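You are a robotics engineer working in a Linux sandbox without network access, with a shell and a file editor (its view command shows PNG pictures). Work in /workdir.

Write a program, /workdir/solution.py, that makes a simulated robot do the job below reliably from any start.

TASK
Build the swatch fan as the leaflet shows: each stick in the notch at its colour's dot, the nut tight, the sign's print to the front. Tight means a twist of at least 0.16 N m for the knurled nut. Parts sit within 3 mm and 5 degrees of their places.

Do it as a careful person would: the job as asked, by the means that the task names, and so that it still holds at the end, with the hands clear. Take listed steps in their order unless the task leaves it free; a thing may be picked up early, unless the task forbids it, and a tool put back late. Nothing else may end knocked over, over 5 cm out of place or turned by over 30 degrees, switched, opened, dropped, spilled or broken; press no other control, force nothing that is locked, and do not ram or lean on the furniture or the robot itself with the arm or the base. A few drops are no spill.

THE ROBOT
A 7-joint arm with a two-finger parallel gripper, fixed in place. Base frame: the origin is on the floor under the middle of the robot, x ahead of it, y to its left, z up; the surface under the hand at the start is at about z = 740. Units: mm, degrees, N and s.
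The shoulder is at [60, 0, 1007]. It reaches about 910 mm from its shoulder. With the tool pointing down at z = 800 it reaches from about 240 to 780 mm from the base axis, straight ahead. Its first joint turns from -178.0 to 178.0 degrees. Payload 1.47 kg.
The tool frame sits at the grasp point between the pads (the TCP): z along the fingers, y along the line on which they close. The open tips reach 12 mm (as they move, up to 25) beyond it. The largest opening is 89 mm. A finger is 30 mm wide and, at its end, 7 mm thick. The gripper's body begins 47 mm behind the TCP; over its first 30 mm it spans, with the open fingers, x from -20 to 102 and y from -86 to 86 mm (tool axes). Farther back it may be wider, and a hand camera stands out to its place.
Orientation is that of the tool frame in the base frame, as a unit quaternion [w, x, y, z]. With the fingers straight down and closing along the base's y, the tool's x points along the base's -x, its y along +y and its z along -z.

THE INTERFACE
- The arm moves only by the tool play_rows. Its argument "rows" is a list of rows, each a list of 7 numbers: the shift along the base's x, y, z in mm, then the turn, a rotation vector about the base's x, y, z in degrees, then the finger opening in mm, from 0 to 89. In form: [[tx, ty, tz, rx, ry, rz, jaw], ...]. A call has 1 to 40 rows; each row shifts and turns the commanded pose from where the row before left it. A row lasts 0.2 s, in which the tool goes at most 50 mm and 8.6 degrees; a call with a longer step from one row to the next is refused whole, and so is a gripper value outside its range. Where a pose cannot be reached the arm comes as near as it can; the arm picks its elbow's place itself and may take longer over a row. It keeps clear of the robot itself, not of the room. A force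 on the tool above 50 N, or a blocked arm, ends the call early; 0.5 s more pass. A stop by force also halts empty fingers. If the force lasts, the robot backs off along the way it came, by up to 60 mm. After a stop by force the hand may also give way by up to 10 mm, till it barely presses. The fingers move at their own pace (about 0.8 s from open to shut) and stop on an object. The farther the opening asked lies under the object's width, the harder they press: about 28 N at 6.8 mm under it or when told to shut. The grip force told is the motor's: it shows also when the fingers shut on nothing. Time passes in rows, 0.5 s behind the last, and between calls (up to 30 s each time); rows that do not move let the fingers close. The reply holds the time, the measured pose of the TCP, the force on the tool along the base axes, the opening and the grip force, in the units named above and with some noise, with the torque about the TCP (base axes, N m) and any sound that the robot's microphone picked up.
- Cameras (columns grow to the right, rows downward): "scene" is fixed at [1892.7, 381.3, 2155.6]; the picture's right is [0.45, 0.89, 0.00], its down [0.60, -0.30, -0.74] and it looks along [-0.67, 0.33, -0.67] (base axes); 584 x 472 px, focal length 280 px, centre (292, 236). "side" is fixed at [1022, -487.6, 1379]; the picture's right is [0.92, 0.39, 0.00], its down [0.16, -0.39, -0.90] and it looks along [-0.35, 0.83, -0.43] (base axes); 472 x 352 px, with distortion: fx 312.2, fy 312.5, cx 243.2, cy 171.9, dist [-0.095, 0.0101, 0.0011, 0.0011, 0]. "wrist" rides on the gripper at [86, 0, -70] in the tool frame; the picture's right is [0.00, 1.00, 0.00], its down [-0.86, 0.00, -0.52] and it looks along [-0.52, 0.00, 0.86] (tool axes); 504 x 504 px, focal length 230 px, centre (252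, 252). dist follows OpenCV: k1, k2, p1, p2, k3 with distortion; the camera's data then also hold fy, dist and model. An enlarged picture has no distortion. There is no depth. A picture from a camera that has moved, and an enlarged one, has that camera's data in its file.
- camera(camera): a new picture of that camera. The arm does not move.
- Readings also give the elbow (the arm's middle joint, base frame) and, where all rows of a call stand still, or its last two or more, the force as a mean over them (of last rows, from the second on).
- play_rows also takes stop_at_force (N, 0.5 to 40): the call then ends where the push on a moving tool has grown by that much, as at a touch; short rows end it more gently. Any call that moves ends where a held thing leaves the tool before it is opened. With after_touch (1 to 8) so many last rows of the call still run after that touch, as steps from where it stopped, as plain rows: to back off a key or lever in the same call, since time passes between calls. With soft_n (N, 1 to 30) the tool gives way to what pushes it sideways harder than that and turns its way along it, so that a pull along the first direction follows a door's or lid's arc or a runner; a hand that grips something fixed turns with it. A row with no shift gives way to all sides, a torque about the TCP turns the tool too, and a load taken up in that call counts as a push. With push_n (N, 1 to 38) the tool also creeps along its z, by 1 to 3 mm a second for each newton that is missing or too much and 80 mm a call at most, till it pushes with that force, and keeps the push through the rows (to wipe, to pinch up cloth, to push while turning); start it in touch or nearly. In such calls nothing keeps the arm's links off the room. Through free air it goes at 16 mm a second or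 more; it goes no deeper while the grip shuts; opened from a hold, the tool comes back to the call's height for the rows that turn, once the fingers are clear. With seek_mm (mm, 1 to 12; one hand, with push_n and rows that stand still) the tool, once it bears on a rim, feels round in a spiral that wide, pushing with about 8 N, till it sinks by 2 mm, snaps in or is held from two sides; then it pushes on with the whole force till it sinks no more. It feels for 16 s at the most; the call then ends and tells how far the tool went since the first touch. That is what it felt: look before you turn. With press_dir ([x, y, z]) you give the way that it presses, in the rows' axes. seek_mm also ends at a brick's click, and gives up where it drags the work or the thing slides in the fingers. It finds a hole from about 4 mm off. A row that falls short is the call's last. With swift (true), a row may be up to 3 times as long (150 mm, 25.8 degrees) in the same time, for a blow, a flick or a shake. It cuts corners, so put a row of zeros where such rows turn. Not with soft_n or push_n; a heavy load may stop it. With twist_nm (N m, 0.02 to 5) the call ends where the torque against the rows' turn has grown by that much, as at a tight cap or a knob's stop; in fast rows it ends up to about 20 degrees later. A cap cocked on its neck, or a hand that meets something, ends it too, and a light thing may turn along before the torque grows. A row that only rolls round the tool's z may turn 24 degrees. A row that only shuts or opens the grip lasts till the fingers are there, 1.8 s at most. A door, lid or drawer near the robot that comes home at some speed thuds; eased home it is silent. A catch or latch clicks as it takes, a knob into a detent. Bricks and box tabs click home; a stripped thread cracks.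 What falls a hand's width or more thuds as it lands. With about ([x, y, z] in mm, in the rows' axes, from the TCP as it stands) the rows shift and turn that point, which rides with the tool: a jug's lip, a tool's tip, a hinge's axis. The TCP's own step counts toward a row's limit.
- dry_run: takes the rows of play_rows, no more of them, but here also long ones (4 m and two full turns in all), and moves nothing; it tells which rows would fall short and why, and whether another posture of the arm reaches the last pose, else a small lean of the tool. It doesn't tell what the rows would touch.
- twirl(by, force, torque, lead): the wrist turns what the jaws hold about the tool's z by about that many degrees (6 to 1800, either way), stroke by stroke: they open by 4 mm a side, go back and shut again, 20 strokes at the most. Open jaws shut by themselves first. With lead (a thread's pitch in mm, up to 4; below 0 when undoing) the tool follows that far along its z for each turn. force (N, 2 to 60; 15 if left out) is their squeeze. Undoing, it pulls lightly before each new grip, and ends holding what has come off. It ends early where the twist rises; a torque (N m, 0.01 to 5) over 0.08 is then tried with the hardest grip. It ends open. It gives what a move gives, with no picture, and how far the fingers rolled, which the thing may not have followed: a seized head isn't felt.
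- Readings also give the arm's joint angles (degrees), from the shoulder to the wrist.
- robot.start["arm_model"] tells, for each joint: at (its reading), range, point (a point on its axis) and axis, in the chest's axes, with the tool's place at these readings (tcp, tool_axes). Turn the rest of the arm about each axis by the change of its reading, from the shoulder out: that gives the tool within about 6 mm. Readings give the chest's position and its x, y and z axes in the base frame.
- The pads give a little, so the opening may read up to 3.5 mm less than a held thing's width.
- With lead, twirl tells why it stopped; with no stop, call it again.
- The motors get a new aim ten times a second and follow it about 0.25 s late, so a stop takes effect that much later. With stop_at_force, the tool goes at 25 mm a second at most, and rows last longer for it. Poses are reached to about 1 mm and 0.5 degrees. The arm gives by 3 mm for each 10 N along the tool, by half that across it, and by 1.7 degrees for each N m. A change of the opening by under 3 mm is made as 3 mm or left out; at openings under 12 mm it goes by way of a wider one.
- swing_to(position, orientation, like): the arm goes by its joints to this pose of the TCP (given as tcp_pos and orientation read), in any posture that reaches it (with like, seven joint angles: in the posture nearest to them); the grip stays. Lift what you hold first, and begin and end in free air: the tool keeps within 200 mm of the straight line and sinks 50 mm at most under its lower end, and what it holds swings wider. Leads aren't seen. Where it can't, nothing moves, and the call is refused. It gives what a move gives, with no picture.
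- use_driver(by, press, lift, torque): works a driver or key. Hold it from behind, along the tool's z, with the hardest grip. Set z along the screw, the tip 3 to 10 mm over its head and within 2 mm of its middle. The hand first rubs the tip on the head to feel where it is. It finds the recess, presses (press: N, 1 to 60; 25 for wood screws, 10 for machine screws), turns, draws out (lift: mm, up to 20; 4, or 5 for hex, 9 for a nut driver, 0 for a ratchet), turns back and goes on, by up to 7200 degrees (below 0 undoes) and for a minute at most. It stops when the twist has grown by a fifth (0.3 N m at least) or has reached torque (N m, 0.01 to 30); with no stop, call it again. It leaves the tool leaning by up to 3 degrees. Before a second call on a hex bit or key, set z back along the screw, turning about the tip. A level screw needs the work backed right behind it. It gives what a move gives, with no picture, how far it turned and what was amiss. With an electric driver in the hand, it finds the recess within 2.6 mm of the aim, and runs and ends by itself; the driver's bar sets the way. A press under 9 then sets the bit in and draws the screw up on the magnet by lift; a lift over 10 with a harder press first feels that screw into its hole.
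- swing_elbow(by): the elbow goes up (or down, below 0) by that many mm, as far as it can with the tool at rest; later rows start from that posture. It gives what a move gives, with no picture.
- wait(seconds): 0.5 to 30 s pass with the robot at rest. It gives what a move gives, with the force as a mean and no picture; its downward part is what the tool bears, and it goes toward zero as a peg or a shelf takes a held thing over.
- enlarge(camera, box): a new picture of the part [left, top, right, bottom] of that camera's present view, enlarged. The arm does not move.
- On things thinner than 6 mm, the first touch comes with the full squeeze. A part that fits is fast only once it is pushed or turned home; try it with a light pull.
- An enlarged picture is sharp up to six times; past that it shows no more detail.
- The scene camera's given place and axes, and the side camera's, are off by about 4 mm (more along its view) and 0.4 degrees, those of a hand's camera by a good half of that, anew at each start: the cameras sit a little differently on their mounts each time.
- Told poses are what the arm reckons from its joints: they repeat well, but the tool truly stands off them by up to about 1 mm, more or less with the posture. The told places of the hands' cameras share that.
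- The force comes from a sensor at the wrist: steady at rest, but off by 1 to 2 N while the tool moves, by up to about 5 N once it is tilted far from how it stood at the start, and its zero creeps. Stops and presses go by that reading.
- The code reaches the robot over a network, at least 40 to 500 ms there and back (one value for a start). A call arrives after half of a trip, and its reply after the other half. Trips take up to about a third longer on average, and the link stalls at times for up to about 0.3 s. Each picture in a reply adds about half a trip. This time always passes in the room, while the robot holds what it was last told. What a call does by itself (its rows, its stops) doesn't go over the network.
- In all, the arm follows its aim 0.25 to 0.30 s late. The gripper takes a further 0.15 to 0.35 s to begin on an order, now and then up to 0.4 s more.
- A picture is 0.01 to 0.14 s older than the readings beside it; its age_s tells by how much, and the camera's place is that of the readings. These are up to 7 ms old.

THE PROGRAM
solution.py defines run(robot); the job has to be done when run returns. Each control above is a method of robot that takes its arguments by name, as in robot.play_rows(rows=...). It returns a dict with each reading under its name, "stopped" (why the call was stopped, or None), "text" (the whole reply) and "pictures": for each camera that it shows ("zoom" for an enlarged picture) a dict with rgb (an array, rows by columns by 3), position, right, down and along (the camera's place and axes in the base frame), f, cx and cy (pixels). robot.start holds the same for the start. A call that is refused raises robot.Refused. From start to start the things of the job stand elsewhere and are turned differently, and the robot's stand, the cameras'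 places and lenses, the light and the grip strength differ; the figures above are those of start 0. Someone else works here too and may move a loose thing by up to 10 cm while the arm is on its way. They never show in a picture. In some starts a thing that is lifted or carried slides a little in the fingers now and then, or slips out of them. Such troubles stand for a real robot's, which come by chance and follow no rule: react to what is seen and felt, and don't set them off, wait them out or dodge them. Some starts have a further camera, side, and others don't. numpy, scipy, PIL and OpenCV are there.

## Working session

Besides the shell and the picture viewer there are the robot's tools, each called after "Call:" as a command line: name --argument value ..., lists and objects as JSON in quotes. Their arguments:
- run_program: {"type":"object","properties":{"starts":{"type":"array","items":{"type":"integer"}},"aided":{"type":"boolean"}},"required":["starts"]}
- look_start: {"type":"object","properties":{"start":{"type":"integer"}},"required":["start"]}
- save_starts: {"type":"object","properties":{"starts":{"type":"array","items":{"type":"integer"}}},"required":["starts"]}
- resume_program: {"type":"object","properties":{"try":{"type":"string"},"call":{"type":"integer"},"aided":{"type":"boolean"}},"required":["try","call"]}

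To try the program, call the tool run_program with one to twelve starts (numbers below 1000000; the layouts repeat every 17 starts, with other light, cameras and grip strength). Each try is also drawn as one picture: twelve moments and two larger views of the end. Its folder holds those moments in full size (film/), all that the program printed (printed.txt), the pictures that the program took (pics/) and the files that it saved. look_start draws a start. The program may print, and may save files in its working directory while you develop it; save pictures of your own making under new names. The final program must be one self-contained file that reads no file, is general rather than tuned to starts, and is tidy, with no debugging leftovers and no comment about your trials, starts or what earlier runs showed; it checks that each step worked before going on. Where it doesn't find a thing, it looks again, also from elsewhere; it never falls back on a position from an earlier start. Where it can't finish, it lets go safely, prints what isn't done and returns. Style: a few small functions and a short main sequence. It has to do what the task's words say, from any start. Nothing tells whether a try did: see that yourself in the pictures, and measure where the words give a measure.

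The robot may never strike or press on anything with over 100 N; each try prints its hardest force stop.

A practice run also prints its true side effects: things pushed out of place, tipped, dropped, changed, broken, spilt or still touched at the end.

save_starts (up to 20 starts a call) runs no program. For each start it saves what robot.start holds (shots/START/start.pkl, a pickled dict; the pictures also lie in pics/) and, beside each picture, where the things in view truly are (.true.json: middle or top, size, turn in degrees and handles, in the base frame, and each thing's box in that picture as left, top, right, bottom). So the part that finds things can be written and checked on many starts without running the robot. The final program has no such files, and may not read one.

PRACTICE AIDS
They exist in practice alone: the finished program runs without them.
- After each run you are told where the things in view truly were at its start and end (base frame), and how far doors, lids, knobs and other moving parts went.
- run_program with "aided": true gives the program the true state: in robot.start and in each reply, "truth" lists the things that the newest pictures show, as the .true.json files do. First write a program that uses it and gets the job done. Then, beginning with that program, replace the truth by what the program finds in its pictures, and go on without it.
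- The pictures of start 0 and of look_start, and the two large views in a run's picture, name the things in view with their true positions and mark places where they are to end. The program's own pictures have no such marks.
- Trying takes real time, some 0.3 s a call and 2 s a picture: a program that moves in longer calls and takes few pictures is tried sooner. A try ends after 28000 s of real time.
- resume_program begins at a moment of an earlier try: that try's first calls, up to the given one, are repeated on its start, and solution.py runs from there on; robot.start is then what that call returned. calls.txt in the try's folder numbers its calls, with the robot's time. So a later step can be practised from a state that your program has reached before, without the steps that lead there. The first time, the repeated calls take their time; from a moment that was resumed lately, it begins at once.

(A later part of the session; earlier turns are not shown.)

```bash
cd /workdir && ls && wc -l src/*.py && cat build.sh && cat src/a_head.py src/b_arm.py
```

```text
__pycache__
build.sh
colours.pkl
devhead.py
dv.py
fix4.npy
hands.py
ld.py
lg.sh
m1.py
m2.py
m3.py
mains
mkres.py
mont.py
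mosaic.py
o1.txt
o2.txt
pics
rows39.pkl
rows39_0.pkl
rows39_1.pkl
runs
runsinfo.py
shots
solution.py
src
src_old1
src_old2
src_old3
src_old4
start0
stats.py
sub.py
summ.py
t1.py
t10.py
t11.py
t12.py
t13.py
t14.py
t15.py
t16.py
t17.py
t18.py
t19.py
t2.py
t20.py
t21.py
t22.py
t23.py
t24.py
t25.py
t26.py
t27.py
t28.py
t29.py
t3.py
t30.py
t31.py
t32.py
t33.py
t34.py
t35.py
t36.py
t37.py
t38.py
t39.py
t4.py
t40.py
t41.py
t42.py
t43.py
t44.py
t45.py
t46.py
t5.py
t6.py
t7.py
t8.py
t9.py
v
vis.py
   76 src/a_head.py
  129 src/b_arm.py
   89 src/c_shapes.py
  203 src/d_view.py
  106 src/e_kinds.py
  116 src/f_bench.py
   97 src/g_stand.py
  258 src/h_take.py
  151 src/i_mount.py
   44 src/j_run.py
   55 src/rec.py
    9 src/z_main.py
 1333 total
#!/bin/sh
# usage: build.sh main.py  (dev build with the recorder) | build.sh final
cd /workdir
if [ "$1" = final ]; then cat src/[a-y]_*.py src/z_main.py | grep -v '#DEV' > solution.py
else cat src/[a-y]_*.py src/rec.py $1 > solution.py; fi
python3 -m py_compile solution.py && wc -l solution.py
"""Builds the swatch fan as its leaflet shows: collar, twelve sticks, cover disc, washer, nut, sign.

Things are found by laying models of their edges over the hand camera's pictures. Lengths are in mm,
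angles in degrees, and poses are 4 x 4 matrices in the robot's base frame.
"""
from collections import defaultdict, namedtuple
from functools import lru_cache
from itertools import product

import cv2
import numpy as np
from scipy.ndimage import maximum_filter
from scipy.optimize import least_squares
from scipy.spatial.distance import cdist
from scipy.spatial.transform import Rotation

TABLE = 740.0                       # height of the table, till the camera has measured it
TIP = 25.2                          # the nearly shut fingertips reach this far beyond the TCP
PLATE = 14.0                        # the stand's plate above the table; the next heights count from the plate
POST, SEAT, SLOT_RIM = 80.0, 12.0, 10.0
SLOT_Y = -59.9
COLOURS = "white beige yellow orange red pink purple blue teal green brown black".split()
TWIST = 0.25                        # N m on the nut; 0.16 counts as tight


class Trouble(Exception):
    """A step did not work; the message says how."""


# ------------------------------------------------------------------ poses

def frame(position=(0, 0, 0), turn=(0, 0, 0)):
    """The pose at a position, turned by a rotation vector."""
    pose = np.eye(4)
    pose[:3, :3] = cv2.Rodrigues(np.radians(np.array(turn, float)))[0]
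    pose[:3, 3] = position
    return pose


def level(position, yaw=0.0):
    return frame(position, (0, 0, yaw))


def shifted(pose, x=0.0, y=0.0, z=0.0):
    return frame((x, y, z)) @ pose


def carry(pose, points):
    return np.asarray(points, float) @ pose[:3, :3].T + pose[:3, 3]


def turn_between(start, end):
    return Rotation.from_matrix(end[:3, :3] @ start[:3, :3].T).as_rotvec(degrees=True)


def bearing(vector):
    return np.degrees(np.arctan2(vector[1], vector[0]))


def apart(one, other):
    """The level distance between two points."""
    return np.linalg.norm(one[:2] - other[:2])


def slant(pose):
    """How far the pose's z axis is from the vertical, up or down."""
    return np.degrees(np.arccos(min(1.0, abs(pose[2, 2]))))


def askew(pose):
    return slant(pose) > 7


def hand_at(position, yaw, lean=0.0):
    """The tool pointing down, its camera looking along yaw; a lean raises the camera's side."""
    return level(position, yaw) @ frame(turn=(0, 180 + lean, 0))


# ------------------------------------------------------------------ arm

class Arm:
    """Moves the tool: by rows close to things, by the joints from place to place."""

    def __init__(self, robot):
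        self.robot, self.reading, self.jaw = robot, robot.start, 89.0
        model = robot.start["arm_model"]
        chest = frame(robot.start["chest position"])
        chest[:3, :3] = np.array(robot.start["chest axes"]).T
        self.zero, self.limits = np.array(model["at"]), np.array(model["range"])
        self.pivots, self.axes = carry(chest, model["point"]), np.array(model["axis"]) @ chest[:3, :3].T
        self.home = chest @ frame(model["tcp"])
        self.home[:3, :3] = Rotation.from_matrix(chest[:3, :3] @ np.array(model["tool_axes"]).T).as_matrix()
        self.shoulder = self.pivots[0]

    @property
    def pose(self):
        pose = frame(self.reading["tcp_pos"])
        pose[:3, :3] = Rotation.from_quat(np.roll(self.reading["orientation"], -1)).as_matrix()
        return pose

    @property
    def joints(self):
        return np.array(self.reading["joint angles"])

    def outward(self, pose):
        return bearing(pose[:3, 3] - self.shoulder)

    def forward(self, joints):
        pose = self.home
        for pivot, axis, angle in zip(self.pivots[::-1], self.axes[::-1], (joints - self.zero)[::-1]):
            step = frame(turn=axis * angle)
            step[:3, 3] = pivot - step[:3, :3] @ pivot
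            pose = step @ pose
        return pose

    def solve(self, goal, seed, pull, margin=8, yaw_weight=1.0):
        """Joints for a pose, each drawn toward the seed by its pull, and what is left of the error."""
        def error(joints):
            pose = self.forward(joints)
            turn = turn_between(goal, pose) if yaw_weight else 57 * (pose[:3, 2] - goal[:3, 2])
            return np.r_[pose[:3, 3] - goal[:3, 3], 4 * turn, np.multiply(pull, joints - seed)]
        low, high = self.limits[:, 0] + margin, self.limits[:, 1] - margin
        low[3] = max(low[3], 38)
        fit = least_squares(error, np.clip(seed, low + 1, high - 1), bounds=(low, high), xtol=1e-5, max_nfev=60)
        return fit.x, np.linalg.norm(fit.fun[:6])

    def posture(self, goal):
        """Joints for a pose with the elbow as high as the last joint's range allows, or None."""
        outward = self.outward(goal)
        roll = (outward - bearing(goal[:3, 1]) + 90) % 360 - 180
        options = []
        for swivel in (0,) if abs(roll) < 150 else (0, 40, -40, 80, -80):
            last = np.clip(roll, -155, 155) if swivel == 0 else 155 * np.sign(swivel)
            seed = np.array([outward + swivel, 20, -swivel, 110, 0, 50, last])
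            joints, miss = self.solve(goal, seed, (0, 0, 0.002, 0, 0.01, 0, 0), margin=(5, 5, 8, 5, 8, 5, 16))
            if miss < 0.5:
                options.append((abs(joints[4]) + 0.1 * abs(joints - self.joints).sum(), joints))
        return min(options, key=lambda option: option[0])[1] if options else None

    def reaches(self, *goals):
        return all(self.posture(goal) is not None for goal in goals)

    def waypoints(self, start, end, depth=4):
        """Postures between which the joints can run evenly with the tool near the straight line."""
        first, last = self.forward(start), self.forward(end)
        for share in (0.5, 0.25, 0.75):
            pose, wanted = self.forward(start + share * (end - start)), first + share * (last - first)
            off = pose[:3, 3] - wanted[:3, 3]
            if depth and (np.linalg.norm(off) > 40 or off[2] < -5 or np.linalg.norm(pose[:3, 2] - wanted[:3, 2]) > 0.1):
                middle = self.solve((first + last) / 2, (start + end) / 2, 0.02, margin=2, yaw_weight=0)[0]
                return self.waypoints(start, middle, depth - 1) + self.waypoints(middle, end, depth - 1)
        return [end]

    def swing(self, goal, exactly=True):
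        """Goes to a pose through free air; high above the table the arm may pick its own way."""
        end = self.posture(goal)
        if end is None:
            raise Trouble("it is out of reach")
        high = min(goal[2, 3], self.pose[2, 3]) > TABLE + 240
        for joints in [end] if high else self.waypoints(self.joints, end):
            pose = goal if joints is end else self.forward(joints)
            try:
                self.reading = self.robot.swing_to(
                    position=pose[:3, 3].tolist(), like=joints.tolist(),
                    orientation=np.roll(Rotation.from_matrix(pose[:3, :3]).as_quat(), 1).tolist())
            except self.robot.Refused:
                self.move(pose)
            if self.reading["stopped"]:
                raise Trouble(self.reading["stopped"])
        if exactly and (np.linalg.norm(self.pose[:3, 3] - goal[:3, 3]) > 5 or np.linalg.norm(turn_between(self.pose, goal)) > 3):
            raise Trouble("the arm did not get there")

    def move(self, goal, jaw=None, pace=30.0, touch=None):
        """Goes straight to a pose at pace mm a row; False if a touch of that many newtons ends the way."""
        self.jaw = self.jaw if jaw is None else float(jaw)
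        shift, turn = goal[:3, 3] - self.pose[:3, 3], turn_between(self.pose, goal)
        count = int(np.clip(np.ceil(max(np.linalg.norm(shift) / pace, np.linalg.norm(turn) / 8)), 1, 40))
        rows = [[*(shift / count).tolist(), *(turn / count).tolist(), self.jaw]] * count
        self.reading = self.robot.play_rows(rows=rows, **({"stop_at_force": touch} if touch else {}))
        return not self.reading["stopped"]

    def ease_to(self, goal, tries=2):
        """Goes gently down to a pose, again where a touch ends the way, and tells by how much it stays above."""
        for _ in range(tries):
            if self.move(goal, pace=1.6, touch=3) or self.pose[2, 3] < goal[2, 3] + 1.2:
                break
        return self.pose[2, 3] - goal[2, 3]

    def feel(self, pose, span):
        """Goes down to a light touch within span mm of a pose, and tells how far above the pose that is."""
        self.move(shifted(pose, z=span), pace=5, touch=3)
        for _ in range(3):
            if not self.move(shifted(pose, z=-span), pace=0.6, touch=2.5) and self.reading["force"][2] > 0.3:
                break
        return self.pose[2, 3] - pose[2, 3] + 0.4

    def rise(self, z, **options):
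        if z > self.pose[2, 3] + 1:
            self.move(shifted(self.pose, z=z - self.pose[2, 3]), **options)

    def grip(self, jaw):
        """Opens or shuts the fingers, and tells how far apart they end."""
        self.jaw = float(jaw)
        self.reading = self.robot.play_rows(rows=[[0, 0, 0, 0, 0, 0, self.jaw]] * 2)
        return self.reading["grip_width"]
```

```bash
cd /workdir && cat src/c_shapes.py src/d_view.py
```

```text
# ------------------------------------------------------------------ shapes
# A shape is a table of points on a thing's edges, in the thing's own frame. A row holds the point, the
# edge's direction, the normals of the two faces that meet there, and the point's weight. A point with
# twice the same normal lies on a round flank, and counts only where the sight grazes that.

def arc(radius, centre=(0, 0), start=0, end=360, count=40):
    """Points of an outline, anticlockwise, with its direction; two radii give an ellipse."""
    angles = np.radians(start + (end - start) * (np.arange(count) + 0.5) / count)
    return np.c_[np.c_[np.cos(angles), np.sin(angles)] * radius + centre, np.c_[-np.sin(angles), np.cos(angles)] * radius]


def line(start, end, count):
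    way = np.subtract(end, start)
    return np.c_[start + np.outer((np.arange(count) + 0.5) / count, way), np.tile(way, (count, 1))]


def sides(length, width, y=0.0):
    x, half = length / 2 - 0.4, width / 2
    return np.vstack([line((-x, y - half), (x, y - half), 24), line((x, y + half), (-x, y + half), 24)])


def ends(length, width, y=0.0):
    x, half, count = length / 2, width / 2 - 0.4, 5 + int(width / 6)
    return np.vstack([line((x, y - half), (x, y + half), count), line((-x, y + half), (-x, y - half), count)])


def rim(outline, z=0.0, weight=1.0, lower=False, hole=False):
    """The upper or lower edge of an upright wall along an outline."""
    way = outline[:, 2:] / np.linalg.norm(outline[:, 2:], axis=1, keepdims=True)
    zero, outward = np.zeros(len(way)), way[:, ::-1] * ((-1, 1) if hole else (1, -1))
    return np.c_[outline[:, :2], zero + z, way, zero, outward, zero, zero, zero, zero + (-1 if lower else 1), zero + weight / len(way)]


def wall(outline, height, weight=1.0, hole=False):
    return np.vstack([rim(outline, 0, weight, hole=hole), rim(outline, -height, weight / 2, True, hole)])


def ring_shape(radius, bore, height):
    flanks = np.vstack([rim(arc(radius, count=56), -height * share, height / 8) for share in (0.2, 0.4, 0.6, 0.8)])
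    flanks[:, 3:6], flanks[:, 9:12] = (0, 0, 1), flanks[:, 6:9]
    return np.vstack([wall(arc(radius, count=56), height), wall(arc(bore, count=32), height, hole=True), flanks])


def stick_shape(length):
    """A stick from its eye up to that length; x runs from the hole toward the tip."""
    shank = np.vstack([line((9, -5), (min(length, 98), -5), 24), line((min(length, 98), 5), (9, 5), 24)])
    parts = [wall(arc(9, start=38, end=322, count=48), 4), wall(arc(3.5, count=32), 4, hole=True), wall(shank, 4, length / 70)]
    tip = np.vstack([line((109, -8.6), (122, -8.6), 8), arc((13, 8.3), (124.5, 0), -90, 90, 24), line((122, 8.6), (109, 8.6), 8)])
    return np.vstack(parts + [rim(tip, -1)] * (length > 100))


def sign_shape():
    heights = np.linspace(-2, -22, 8)
    corners = [[45 * x, 2 * y, z, 0, 0, 1, x, 0, 0, 0, y, 0, 0.025] for x in (-1, 1) for y in (-1, 1) for z in heights]
    return np.vstack([wall(sides(90, 4), 34, 0.83), wall(ends(90, 4), 34, 0.57), corners])


def fallen_shape():
    return np.vstack([wall(sides(90, 34), 4), wall(ends(90, 34), 4)])


def notch_angle(number):
    return 170 - number * 160 / 11


def dot_place(number):
    return carry(level((0, 0, 0), notch_angle(number)), (69, 0, 0))


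def stand_shape():
    """The plate with its dots and the sign's slot; the post is the origin, and y runs to the fan's middle."""
    dots = [rim(arc(radius, dot_place(number)[:2], count=14), weight=0.15) for number in range(12) for radius in (6.45, 7.2)]
    border = [line((-111.2, -5), (-111.2, -60), 12), line((-100, -73.3), (100, -73.3), 36), line((111.2, -60), (111.2, -5), 12)]
    slot = [sides(91.5, 5.3, SLOT_Y), ends(91.5, 5.3, SLOT_Y)]
    return np.vstack(dots + [rim(np.vstack(border), weight=0.6), rim(np.vstack(slot), SLOT_RIM, hole=True)])


def visible(shape, pose, eye):
    """The rows of a shape that face a camera at eye, without a bore's far end where its wall hides that."""
    sight = carry(np.linalg.inv(pose), eye) - shape[:, :3]
    sight /= np.linalg.norm(sight, axis=1, keepdims=True)
    by_wall, by_face = (sight * shape[:, 6:9]).sum(1), (sight * shape[:, 9:12]).sum(1)
    radius = np.linalg.norm(shape[:, :2], axis=1)
    bore = np.isclose((shape[:, :2] * shape[:, 6:8]).sum(1), -radius) & (by_face < 0)
    way_out = shape[:, :2] + sight[:, :2] * np.ptp(shape[:, 2]) / np.maximum(abs(sight[:, 2:]), 1e-6)
    facing = np.where(by_wall == by_face, abs(by_wall) < 0.05, np.maximum(by_wall, by_face) > 0.08)
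    return shape[facing & ~(bore & (np.linalg.norm(way_out, axis=1) > radius - 0.2))]


# ------------------------------------------------------------------ pictures

class View:
    """An undistorted picture, the part of it that is clear of the gripper, and the camera's place."""

    def __init__(self, rgb, focal, centre, told, mount, clear):
        self.rgb, self.focal, self.centre, self.told, self.mount, self.clear = rgb, focal, centre, told, mount, clear

    @property
    def pose(self):
        """The camera's place, set right by the error of its mount."""
        return self.told @ frame(self.mount[:3], self.mount[3:]) if self.mount.any() else self.told

    def pixels(self, points, pose=None):
        pose = self.pose if pose is None else pose
        local = (points - pose[:3, 3]) @ pose[:3, :3]
        return local[..., :2] / np.maximum(local[..., 2:], 1) * self.focal + self.centre

    def on_plane(self, pixels, z):
        pose, flat = self.pose, (np.asarray(pixels, float) - self.centre) / self.focal
        rays = flat @ pose[:3, :2].T + pose[:3, 2]
        return pose[:3, 3] + rays * (z - pose[2, 3]) / np.minimum(rays[..., 2:], -0.05)

    def scale(self, point):
        """Pixels to the mm at a point."""
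        return self.focal / max((point - self.pose[:3, 3]) @ self.pose[:3, 2], 1)

    def from_above(self, z, step):
        """The picture as a camera at the same place would see it straight down, at step mm a pixel on the plane z."""
        eye, (rows, columns) = self.pose[:3, 3], self.clear.shape
        corners = self.on_plane([(0, 0), (columns, 0), (0, rows), (columns, rows)], z)
        (left, near), (right, far) = np.clip([corners.min(0), corners.max(0)], eye - 450, eye + 450)[:, :2]
        x, y = np.meshgrid(np.arange(left, right + step, step), np.arange(far, near - step, -step))
        pixels = self.pixels(np.dstack([x, y, np.full_like(x, z)]))
        smooth = cv2.GaussianBlur(np.float32(self.rgb), (0, 0), max(0.3, 0.4 * step * self.scale(corners.mean(0))))
        clear = cv2.erode(sample(self.clear, pixels), np.ones((5, 5)))
        clear[0, 0] = 1
        return View(sample(smooth, pixels, cv2.BORDER_REPLICATE), (eye[2] - z) / step, np.array([eye[0] - left, far - eye[1]]) / step,
                    frame(eye, (180, 0, 0)), np.zeros(6), clear)

    def outline(self, rows, poses):
        """Where the rows of a shape fall in the picture, and the unit normals of the edges there."""
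        points = rows[:, :3] @ np.swapaxes(poses[..., :3, :3], -1, -2) + poses[..., None, :3, 3]
        pixels = self.pixels(points)
        way = self.pixels(points + 0.1 * rows[:, 3:6] @ np.swapaxes(poses[..., :3, :3], -1, -2)) - pixels
        return pixels, way[..., ::-1] * (1, -1) / (np.linalg.norm(way, axis=-1, keepdims=True) + 1e-9)

    def agreement(self, rows, poses):
        """How well the picture's edges run along the rows of a shape, for each of some poses."""
        pixels, normals = self.outline(rows, poses)
        return (sample(edges_in(self).lines, pixels) * doubled(normals)).sum(2) @ rows[:, 12] / rows[:, 12].sum()

    def colour(self, points, percent=50):
        return np.percentile(sample(self.rgb, self.pixels(points)[None])[0], percent, axis=0)

    def busy(self, points):
        """The share of some points that lie on edges."""
        return np.linalg.norm(sample(edges_in(self).lines, self.pixels(points)[None]), axis=2).mean()

    def shows(self, points):
        return sample(self.clear, self.pixels(np.reshape(points, (1, -1, 3)))).all()


Edges = namedtuple("Edges", "power lines grain")        # lines: the power scaled to at most 1; grain: that of the noise


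@lru_cache(maxsize=8)
def edges_in(view):
    """The slopes of a picture at doubled angles, which makes light-dark the same as dark-light."""
    smooth = cv2.GaussianBlur(np.float32(view.rgb), (0, 0), 0.9)
    square = ((cv2.Sobel(smooth, cv2.CV_32F, 1, 0) + 1j * cv2.Sobel(smooth, cv2.CV_32F, 0, 1)) ** 2).sum(2)
    power, grain = np.float32(np.dstack([square.real, square.imag])), 8 * np.median(abs(square[view.clear > 0])) + 60
    return Edges(power, power * np.float32(view.clear / (abs(square) + grain))[..., None], grain)


def sample(image, pixels, border=cv2.BORDER_CONSTANT):
    return cv2.remap(image, np.clip(pixels, -99, 9999).astype(np.float32), None, cv2.INTER_LINEAR, borderMode=border)


def doubled(normals):
    return np.stack([normals[..., 0] ** 2 - normals[..., 1] ** 2, 2 * normals[..., 0] * normals[..., 1]], -1)


def hand_boxes(jaw):
    """The room that the gripper takes, as lowest and highest corners in the tool frame."""
    half = jaw / 2
    finger = [((-12, half, 10), (12, half + 8, TIP)), ((-16, half, -5), (16, half + 14, 10)),
              ((-18, half, -15), (18, half + 22, -5)), ((-20, half, -47), (20, half + 44, -15))]
    mirrored = [((low[0], -high[1], low[2]), (high[0], -low[1], high[2])) for low, high in finger]
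    return np.array(finger + mirrored + [((-25, -86, -200), (110, 86, -47))], float)


def view_of(picture, hand, jaw, mount):
    """A view of the hand camera in which the gripper is masked out."""
    told = frame(picture["position"])
    told[:3, :3] = Rotation.from_matrix(np.array([picture["right"], picture["down"], picture["along"]]).T).as_matrix()
    focal, centre = picture["f"], np.array([picture["cx"], picture["cy"]]) - 0.5
    clear = np.zeros(picture["rgb"].shape[:2], np.uint8)
    clear[2:int(np.clip(centre[1] + 0.64 * focal, 3, len(clear) - 2)), 2:-2] = 1
    for box in hand_boxes(jaw)[:-1]:
        corners = carry(np.linalg.inv(told @ frame(mount[:3], mount[3:])) @ hand, list(product(*(box + [[-1], [1]]).T)))
        cv2.fillConvexPoly(clear, cv2.convexHull((corners[:, :2] / corners[:, 2:] * focal + centre).astype(np.int32)), 0)
    clear[0, 0] = 1
    return View(np.ascontiguousarray(picture["rgb"], np.uint8), focal, centre, told, mount, clear)


# ------------------------------------------------------------------ matching

def matches(above, shape, rests, count):
    """The places at which a shape, lying in one of the rest poses, agrees best with a view from above: score, place, pose."""
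    best, which = np.zeros(above.clear.shape, np.float32), np.zeros(above.clear.shape, int)
    anchors = [carry(rest, np.average(shape[:, :3], 0, shape[:, 12])) for rest in rests]
    border, block = 60, 110 if np.ptp(shape[:, 2]) else 999       # a tall shape looks different from block to block
    lines = cv2.copyMakeBorder(edges_in(above).lines, *[border] * 4, cv2.BORDER_CONSTANT)
    for top, left in product(range(0, best.shape[0], block), range(0, best.shape[1], block)):
        area = np.s_[top:top + block, left:left + block]
        rows, columns = best[area].shape
        middle = np.array([left + columns // 2, top + rows // 2])
        for index, (rest, anchor) in enumerate(zip(rests, anchors) if above.clear[area].sum() > 20 else ()):
            pose = shifted(rest, *(above.on_plane(middle, anchor[2]) - anchor))
            sight = above.told[:3, 3] - pose[:3, 3]
            if sight @ pose[:3, 2] < -0.1 * np.linalg.norm(sight):
                continue
            edges = visible(shape, pose, above.told[:3, 3])
            pixels, normals = above.outline(edges, pose)
            offsets = np.clip(np.rint(pixels - middle), -border, border).astype(int)
            (x, y), (width, height) = offsets.min(0), np.ptp(offsets, axis=0) + 1
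            stamp = np.zeros((height, width, 2), np.float32)
            np.add.at(stamp, (offsets[:, 1] - y, offsets[:, 0] - x), doubled(normals) * edges[:, 12:] / edges[:, 12].sum())
            window = lines[top + border + y:, left + border + x:][:rows + height - 1, :columns + width - 1]
            score = cv2.matchTemplate(np.ascontiguousarray(window), stamp, cv2.TM_CCORR)
            which[area][score > best[area]] = index
            best[area] = np.maximum(best[area], score)
    peaks = zip(*np.nonzero((best == maximum_filter(best, 11)) & (best > 0.3)))
    for peak in sorted(peaks, key=lambda peak: -best[peak])[:count]:
        rest, anchor = rests[which[peak]], anchors[which[peak]]
        place = above.on_plane(peak[::-1], anchor[2])
        yield best[peak], place, shifted(rest, *(place - anchor))


def best_turn(above, shape, pose, pivot, spins, pitches=(0,)):
    """The pose spun about its z and pitched about its y so that the shape agrees best with a view, and how well."""
    axes = shifted(pose, *(pivot - pose[:3, 3]))
    turns = np.array([frame(turn=(0, 0, spin)) for spin in spins])[:, None] @ [frame(turn=(0, pitch, 0)) for pitch in pitches]
    poses = axes @ turns.reshape(-1, 4, 4) @ np.linalg.inv(axes) @ pose
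    scores = above.agreement(shape[shape[:, 11] > 0], poses)
    return poses[scores.argmax()], scores.max()


def trace(view, shape, pose, reach):
    """For each edge point in sight: its row, the picture's likeliest edge near it, the normal and the edge's strength."""
    edges = visible(shape, pose, view.pose[:3, 3])
    pixels, normals = view.outline(edges, pose)
    seen = sample(view.clear, pixels[None])[0] > 0
    seen[0] = True
    edges, pixels, normals = edges[seen], pixels[seen], normals[seen]
    span = max(reach * view.scale(pose[:3, 3]), 1.5)
    steps = np.arange(-np.ceil(span) - 1, np.ceil(span) + 1.1, 0.5)
    power = (sample(edges_in(view).power, pixels[:, None] + steps[:, None] * normals[:, None]) * doubled(normals)[:, None]).sum(2).clip(0)
    crest = (power[:, 2:-2] > power[:, 1:-3]) & (power[:, 2:-2] >= power[:, 3:-1])
    strength = crest * power[:, 2:-2] / (power[:, 2:-2] + edges_in(view).grain)
    each, pick = np.arange(len(edges)), (strength * np.exp(-(steps[2:-2] / span) ** 2)).argmax(1)
    before, peak, after = (np.sqrt(power[each, pick + shift]) for shift in (0, 2, 4))
    offsets = steps[pick + 2] + np.clip((after - before) / np.maximum(4 * peak - 2 * before - 2 * after, 1e-6), -0.5, 0.5)
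    return edges, pixels + offsets[:, None] * normals, normals, strength[each, pick]


def fit(views, shape, pose, slack, reach=2.0, mount_slack=(0,) * 6):
    """Lays a shape over its edges in some views, and gives its pose and the share of its edges that are there.

    slack tells how far each shift and turn in the thing's frame may be off; mount_slack does so for the camera's mount.
    """
    slack, mount = np.r_[slack, mount_slack].astype(float), views[0].mount.copy()
    free = np.flatnonzero(slack)

    def unpack(shares):
        change = np.zeros(12)
        change[free] = shares * slack[free]
        return pose @ frame(change[:3], change[3:6]), mount + change[6:]

    def misses(shares):
        thing, camera = unpack(shares)
        return np.concatenate([((view.pixels(carry(thing, edges[:, :3]), view.told @ frame(camera[:3], camera[3:])) - spots) * normals).sum(1)
                               for view, (edges, spots, normals, _) in zip(views, traces)])

    shares = np.zeros(len(free))
    for span in np.geomspace(reach, 0.25, 5):
        traces = [trace(view, shape, unpack(shares)[0], span) for view in views]
        scales = np.concatenate([np.full(len(found[0]), view.scale(pose[:3, 3])) for view, found in zip(views, traces)])
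        weights, strengths = np.concatenate([found[0][:, 12] for found in traces]), np.concatenate([found[3] for found in traces])
        miss = misses(shares)
        slopes = np.array([misses(shares + 1e-3 * unit) - miss for unit in np.eye(len(free))]).T * 1e3
        step = np.zeros(len(free))
        for _ in range(5):
            trust = 10 * weights * strengths ** 2 / (0.3 + 0.04 * scales) ** 2 / (1 + ((miss + slopes @ step) / (0.3 + span * scales / 3)) ** 2) ** 2
            step = -np.linalg.solve(slopes.T * trust @ slopes + np.eye(len(free)), slopes.T * trust @ miss + shares)
        shares += step
        views[0].mount[:] = unpack(shares)[1]
    there = strengths * (abs(misses(shares)) < 0.8 + 0.12 * scales)
    expected = sum(visible(shape, pose, view.pose[:3, 3])[:, 12].sum() for view in views)
    return unpack(shares)[0], weights @ there / max(weights.sum(), 0.7 * expected)
```

```bash
cd /workdir && cat src/e_kinds.py src/f_bench.py
```

```text
# ------------------------------------------------------------------ things
# shape: all its edges; mark: those that are looked for first; top: the likely height of its origin above the
# table; size: how far it reaches from its middle; width and height: what the fingers take; bite: how far
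# below its top their tips go.

class Kind(namedtuple("Kind", "name shape mark top middle size width height bite")):
    def __eq__(self, other):
        return self is other


def ring_kind(name, radius, bore, height, top, bite, boss=0):
    shape = ring_shape(radius, bore, height - boss)
    return Kind(name, shape, shape, top, (0, 0, -height / 2), radius + 4, 2 * radius, height, bite)


COLLAR = ring_kind("collar", 11, 3.5, 12, top=16, bite=6)
DISC = ring_kind("cover disc", 18, 3.5, 5, top=21, bite=6)
WASHER = ring_kind("washer", 9, 3.4, 1.8, top=21, bite=6)
NUT = ring_kind("nut", 12.9, 3.2, 14, top=21, bite=10, boss=4)
RINGS, ROLLERS = (COLLAR, DISC, WASHER, NUT), (COLLAR, NUT)
STICK = Kind("stick", stick_shape(136), rim(np.vstack([arc(9), arc(3.5)])), 20.8, (63, 0, 0), 78, 10, 4, 5.5)
SIGN = Kind("sign", sign_shape(), sign_shape()[sign_shape()[:, 2] == 0], 42, (0, 0, -15), 55, 4, 34, 15)
FALLEN = Kind("fallen sign", fallen_shape(), fallen_shape()[fallen_shape()[:, 2] == 0], 12, (0, 0, -2), 55, 34, 4, 5)
STAND = Kind("stand", stand_shape(), rim(arc(7, dot_place(5)[:2])), PLATE, (0, 0, 0), 125, 0, 0, 0)


def slack_of(kind, strewn):
    """How far a first guess at a thing's pose may be off: its shifts and turns."""
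    tilt = 10 if kind is FALLEN or (strewn and kind is not SIGN) else 1
    return 4, 4, 2 if kind is SIGN else 4 if strewn else 10, tilt, tilt, 0 if kind in RINGS else 4


def guesses(view, kind, z, strewn):
    """Poses in which a thing with its top near the height z may be what a view shows."""
    above, oblong = view.from_above(z, 1.0), kind in (SIGN, FALLEN)
    rests = [level((0, 0, z), yaw) for yaw in (np.arange(0, 180, 2.5) if oblong else (0,))]
    for score, place, pose in matches(above, kind.mark, rests, 25 if kind in (STICK, STAND) else 12):
        if kind not in RINGS:
            pose, score = best_turn(above, kind.shape, pose, place, np.arange(-2, 2.1, 0.5) if oblong else np.arange(360))
        if strewn and kind is STICK and score > 0.2:
            pose, score = best_turn(above, kind.shape, pose, place, np.arange(-15, 16), np.arange(-32, 33, 4))
        if score > 0.3:
            yield pose


def find_rolled(view, kind, z):
    """What may be a collar or nut that lies aslant or on its side: grey, with streaks of light along its flank, on quiet ground."""
    above, rims = view.from_above(z, 1.0), kind.shape.copy()
    rims[np.linalg.norm(rims[:, :2], axis=1) < 5, 12] *= 0.4
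    streaks = rims[rims[:, 5] == 1] * np.r_[np.ones(9), 0, 0, 0, 1 / 3]
    rests = [level((0, 0, z), yaw) @ frame(turn=(0, tilt, 0)) for tilt in (25, 45, 67, 90) for yaw in range(0, 360, 20)]
    for score, place, guess in matches(above, np.vstack([rims, streaks]), rests, 60):
        colour = view.colour(circle_on(frame(place), 5))
        doubt = 0.4 * above.busy(circle_on(frame(place), kind.size + 13)) + max(np.ptp(colour) / (colour.mean() + 1) - 0.08, 0)
        if score - doubt > 0.28:
            pose, share = fit([view], kind.shape, guess, slack_of(kind, True))
            seen = [visible(rows, pose, view.pose[:3, 3]) for rows in (rims, streaks)]
            yield pose, (share + sum(above.agreement(rows, pose[None])[0] for rows in seen if len(rows))) / 3 + 0.22 - doubt


def find(view, kind, table, strewn=False):
    """What in a view may be a thing of that kind, as shares of edges and poses; a strewn one may lie askew and at any height."""
    tops = (kind.top,) if not strewn else (13, 42, 70) if kind in ROLLERS else (5, 22, 40, 57, 72)
    slack = slack_of(kind, strewn)
    found = [fit([view], kind.shape, guess, slack) for top in tops for guess in guesses(view, kind, table + top, strewn)]
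    if kind is STAND and found:             # one dot passes for the next, and the height is only roughly known
        best = max(found, key=lambda result: result[1])[0]
        sight = view.pose[:3, 3] - best[:3, 3]
        starts = [shifted(best, *(sight * (table + PLATE + rise - best[2, 3]) / sight[2])) for rise in range(-12, 13, 3)]
        found += [fit([view], kind.shape, start @ level((0, 0, 0), notch_angle(0) - notch_angle(dots)), slack)
                  for start in starts for dots in range(-2, 3)]
    if kind in RINGS:
        found = [(pose, share - 0.5 * view.busy(circle_on(pose, kind.width / 4 + 1.7))) for pose, share in found]
    if kind in ROLLERS and strewn:
        found += [result for top in tops for result in find_rolled(view, kind, table + top)]
    return [(share, pose) for pose, share in found]


def circle_on(pose, radius):
    return carry(pose, np.c_[arc(radius)[:, :2], np.zeros(40)])


def tint(view, pose, spots, white):
    """The colour at some spots of a thing, glare left out, as logarithms of its share of the white at others."""
    return np.log((view.colour(carry(pose, spots), 30) + 10) / (view.colour(carry(pose, white)) + 10))


def dot_tint(views, stand, number):
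    dot = dot_place(number)
    spots, white = dot + list(product((-3, 0, 3), (-3, 0, 3), (0,))), np.outer((0.8, 0.82, 0.84), dot)
    seen = [tint(view, stand, spots, white) for view in views if view.shows(carry(stand, spots))]
    if not seen:
        raise Trouble("a dot of the stand is hidden")
    return np.median(seen, axis=0)


def notch_for(view, stick, tints):
    """The number of the dot that has a stick's colour, or None where that is not to be seen."""
    paint = list(product(range(62, 98, 3), (-1.5, 1.5), (0,))) + list(product(range(108, 131, 3), (-3, 0, 3), (2,)))
    white = list(product(range(6, 22, 2), (-2, 2), (0,)))
    if not view.shows(carry(stick, paint + white)):
        return None
    gaps = tints - tint(view, stick, paint, white)
    return int(np.linalg.norm(gaps - 0.7 * gaps.mean(1, keepdims=True), axis=1).argmin())


# ------------------------------------------------------------------ looking

Sighting = namedtuple("Sighting", "share pose view notch")


class Bench:
    """The arm, its camera, and what that has seen on the table."""

    def __init__(self, robot):
        self.robot, self.arm = robot, Arm(robot)
        self.mount, self.table, self.stand, self.tints = np.zeros(6), TABLE, None, None
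        self.lens = robot.start["pictures"]["wrist"]
        self.camera = np.linalg.inv(self.arm.pose) @ view_of(self.lens, self.arm.pose, 89, self.mount).told
        self.views, self.sightings, self.sweeps = [], {}, 0
        self.misses, self.emptied = defaultdict(list), []       # places, each with the number of views taken till then
        self.held, self.holder, self.free_places, self.fanned = None, None, [], 0
        self.begin_step()

    def begin_step(self):
        """Forgets what was noted about the last part: its place, the grips that failed, and the views from before it was lifted."""
        self.last_place, self.set_down, self.shunned, self.outdated = None, [], [], 0

    @property
    def travel(self):
        """The TCP's height at which the fingers, and what they hold, pass over the post."""
        return self.table + PLATE + POST + TIP + 16

    def picture(self, middle, side):
        """An enlarged square of the hand camera's view."""
        whole = np.array(self.lens["rgb"].shape[1::-1])
        side = np.clip(side, whole.min() / 6, whole.min())
        corner = np.clip(middle - side / 2, 0, whole - side)
        reply = self.robot.enlarge(camera="wrist", box=[int(edge) for edge in (*corner, *(corner.astype(int) + int(side)))])
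        return view_of(reply["pictures"]["zoom"], self.arm.pose, max(self.arm.reading["grip_width"], 0), self.mount)

    def look(self, place, size):
        """A picture of what lies within size mm of a place."""
        local = carry(np.linalg.inv(self.arm.pose @ self.camera), circle_on(frame(place), size))
        pixels = local[:, :2] / np.maximum(local[:, 2:], 1) * self.lens["f"] + (self.lens["cx"], self.lens["cy"])
        pixels = np.clip(pixels, 0, self.lens["rgb"].shape[1::-1])
        return self.picture((pixels.min(0) + pixels.max(0)) / 2, np.ptp(pixels, axis=0).max())

    def rise_to_look(self, height):
        self.arm.rise(self.table + height)
        if not self.held:
            self.arm.grip(0)

    def sweep(self):
        """Takes pictures of all the table within reach, from other places each time."""
        self.rise_to_look(300)
        side, leans = 0.6 * self.lens["rgb"].shape[1], (-3, 31)
        for heading in ((-40, 0, 40, 80), (100, 60, 20, -20, -60), (-50, -10, 30, 70))[self.sweeps % 3]:
            place = carry(level(self.arm.shoulder, heading), (430 - 40 * (self.sweeps % 3), 0, 0))
            for lean in leans:
                self.arm.swing(hand_at((*place[:2], self.table + 300), heading + 180, lean), exactly=False)
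                self.views += [self.picture(np.array([column, 0]), side) for column in (0, 2 * side)]
            leans = leans[::-1]
        self.sweeps += 1

    def look_over(self, place, sides=(0,)):
        """Takes pictures of the surroundings of a place from high up: from above it, or aslant from its sides."""
        self.rise_to_look(175)
        heading = bearing(place - self.arm.shoulder)
        for side in sides:
            reach = np.clip(apart(place, self.arm.shoulder) - 80 - 100 * abs(side), 220 + 90 * abs(side), 560)
            spot = carry(level(self.arm.shoulder, heading), (reach, 140 * side, 0))
            self.arm.swing(hand_at((*spot[:2], self.table + 250), heading + 180, 10 + 21 * abs(side)), exactly=False)
            self.views.append(self.look((*place[:2], self.table + 15), 190))

    def spot(self, view, kind, strewn=False):
        """The things of a kind that lie loose in a view, best first."""
        found = [Sighting(share, pose, view, notch_for(view, pose, self.tints) if kind is STICK else None)
                 for share, pose in find(view, kind, self.table, strewn) if share > 0.3 and self.lies_loose(view, kind, pose)]
        return sorted(found, key=lambda sighting: -sighting.share)

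    def lies_loose(self, view, kind, pose):
        """Whether a thing at that pose lies on the table or the stand, and is not one that is already built in."""
        if kind is STAND:
            return True
        post, local, middle = self.stand[:3, 3], np.linalg.inv(self.stand) @ pose, carry(pose, kind.middle)
        threaded = apart(view.on_plane(view.pixels(pose[:3, 3]), post[2] + SEAT + 4 * self.fanned), post) < 8
        notched = any(abs(bearing(local[:3, 0]) - notch_angle(number)) < 5 for number in range(self.fanned))
        highest = 90 if apart(middle, post) < 150 else 36
        return (kind.height / 2 - 8 < middle[2] - self.table < highest and np.linalg.norm(middle[:2]) > 240
                and not (threaded and (notched or kind is not STICK)))

    def worth(self, kind, sighting):
        """A sighting's share: less where closer looks found nothing or a stick's eye may be meant, none if it is out of date."""
        missed, emptied = ([count for place, count in notes if apart(place, sighting.pose[:3, 3]) < 15]
                           for notes in (self.misses[kind.name, sighting.notch], self.emptied))
        if max(missed + emptied, default=0) > self.views.index(sighting.view):
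            return 0
        eye = kind in RINGS and any(stick.share > 0.6 and apart(stick.pose[:3, 3], sighting.pose[:3, 3]) < 15
                                    for stick in self.sighted(STICK))
        return sighting.share - 0.15 * len(missed) - 0.25 * eye - 0.03 * askew(sighting.pose)

    def sighted(self, kind, strewn=False, first=0):
        """The sightings of a kind in the views so far."""
        for view in self.views[first:]:
            if (view, kind.name, strewn) not in self.sightings:
                self.sightings[view, kind.name, strewn] = self.spot(view, kind, strewn)
            yield from self.sightings[view, kind.name, strewn]

    def likeliest(self, kind, notch=None):
        """The best sighting of a thing since it was last lifted, or None."""
        options = [(0.45, None)] + [(self.worth(kind, sighting), sighting) for sighting in self.set_down]
        for strewn in (False,) if kind in (STAND, SIGN) else (False, True):
            if max(worth for worth, _ in options) < (0.7 if kind in ROLLERS else 0.58):
                options += [(self.worth(kind, sighting), sighting) for sighting in self.sighted(kind, strewn, self.outdated)
                            if sighting.notch == notch]
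        return max(options, key=lambda option: option[0])[1]

    def note_miss(self, kind, sighting):
        self.misses[kind.name, sighting.notch].append((sighting.pose[:3, 3], len(self.views)))
```

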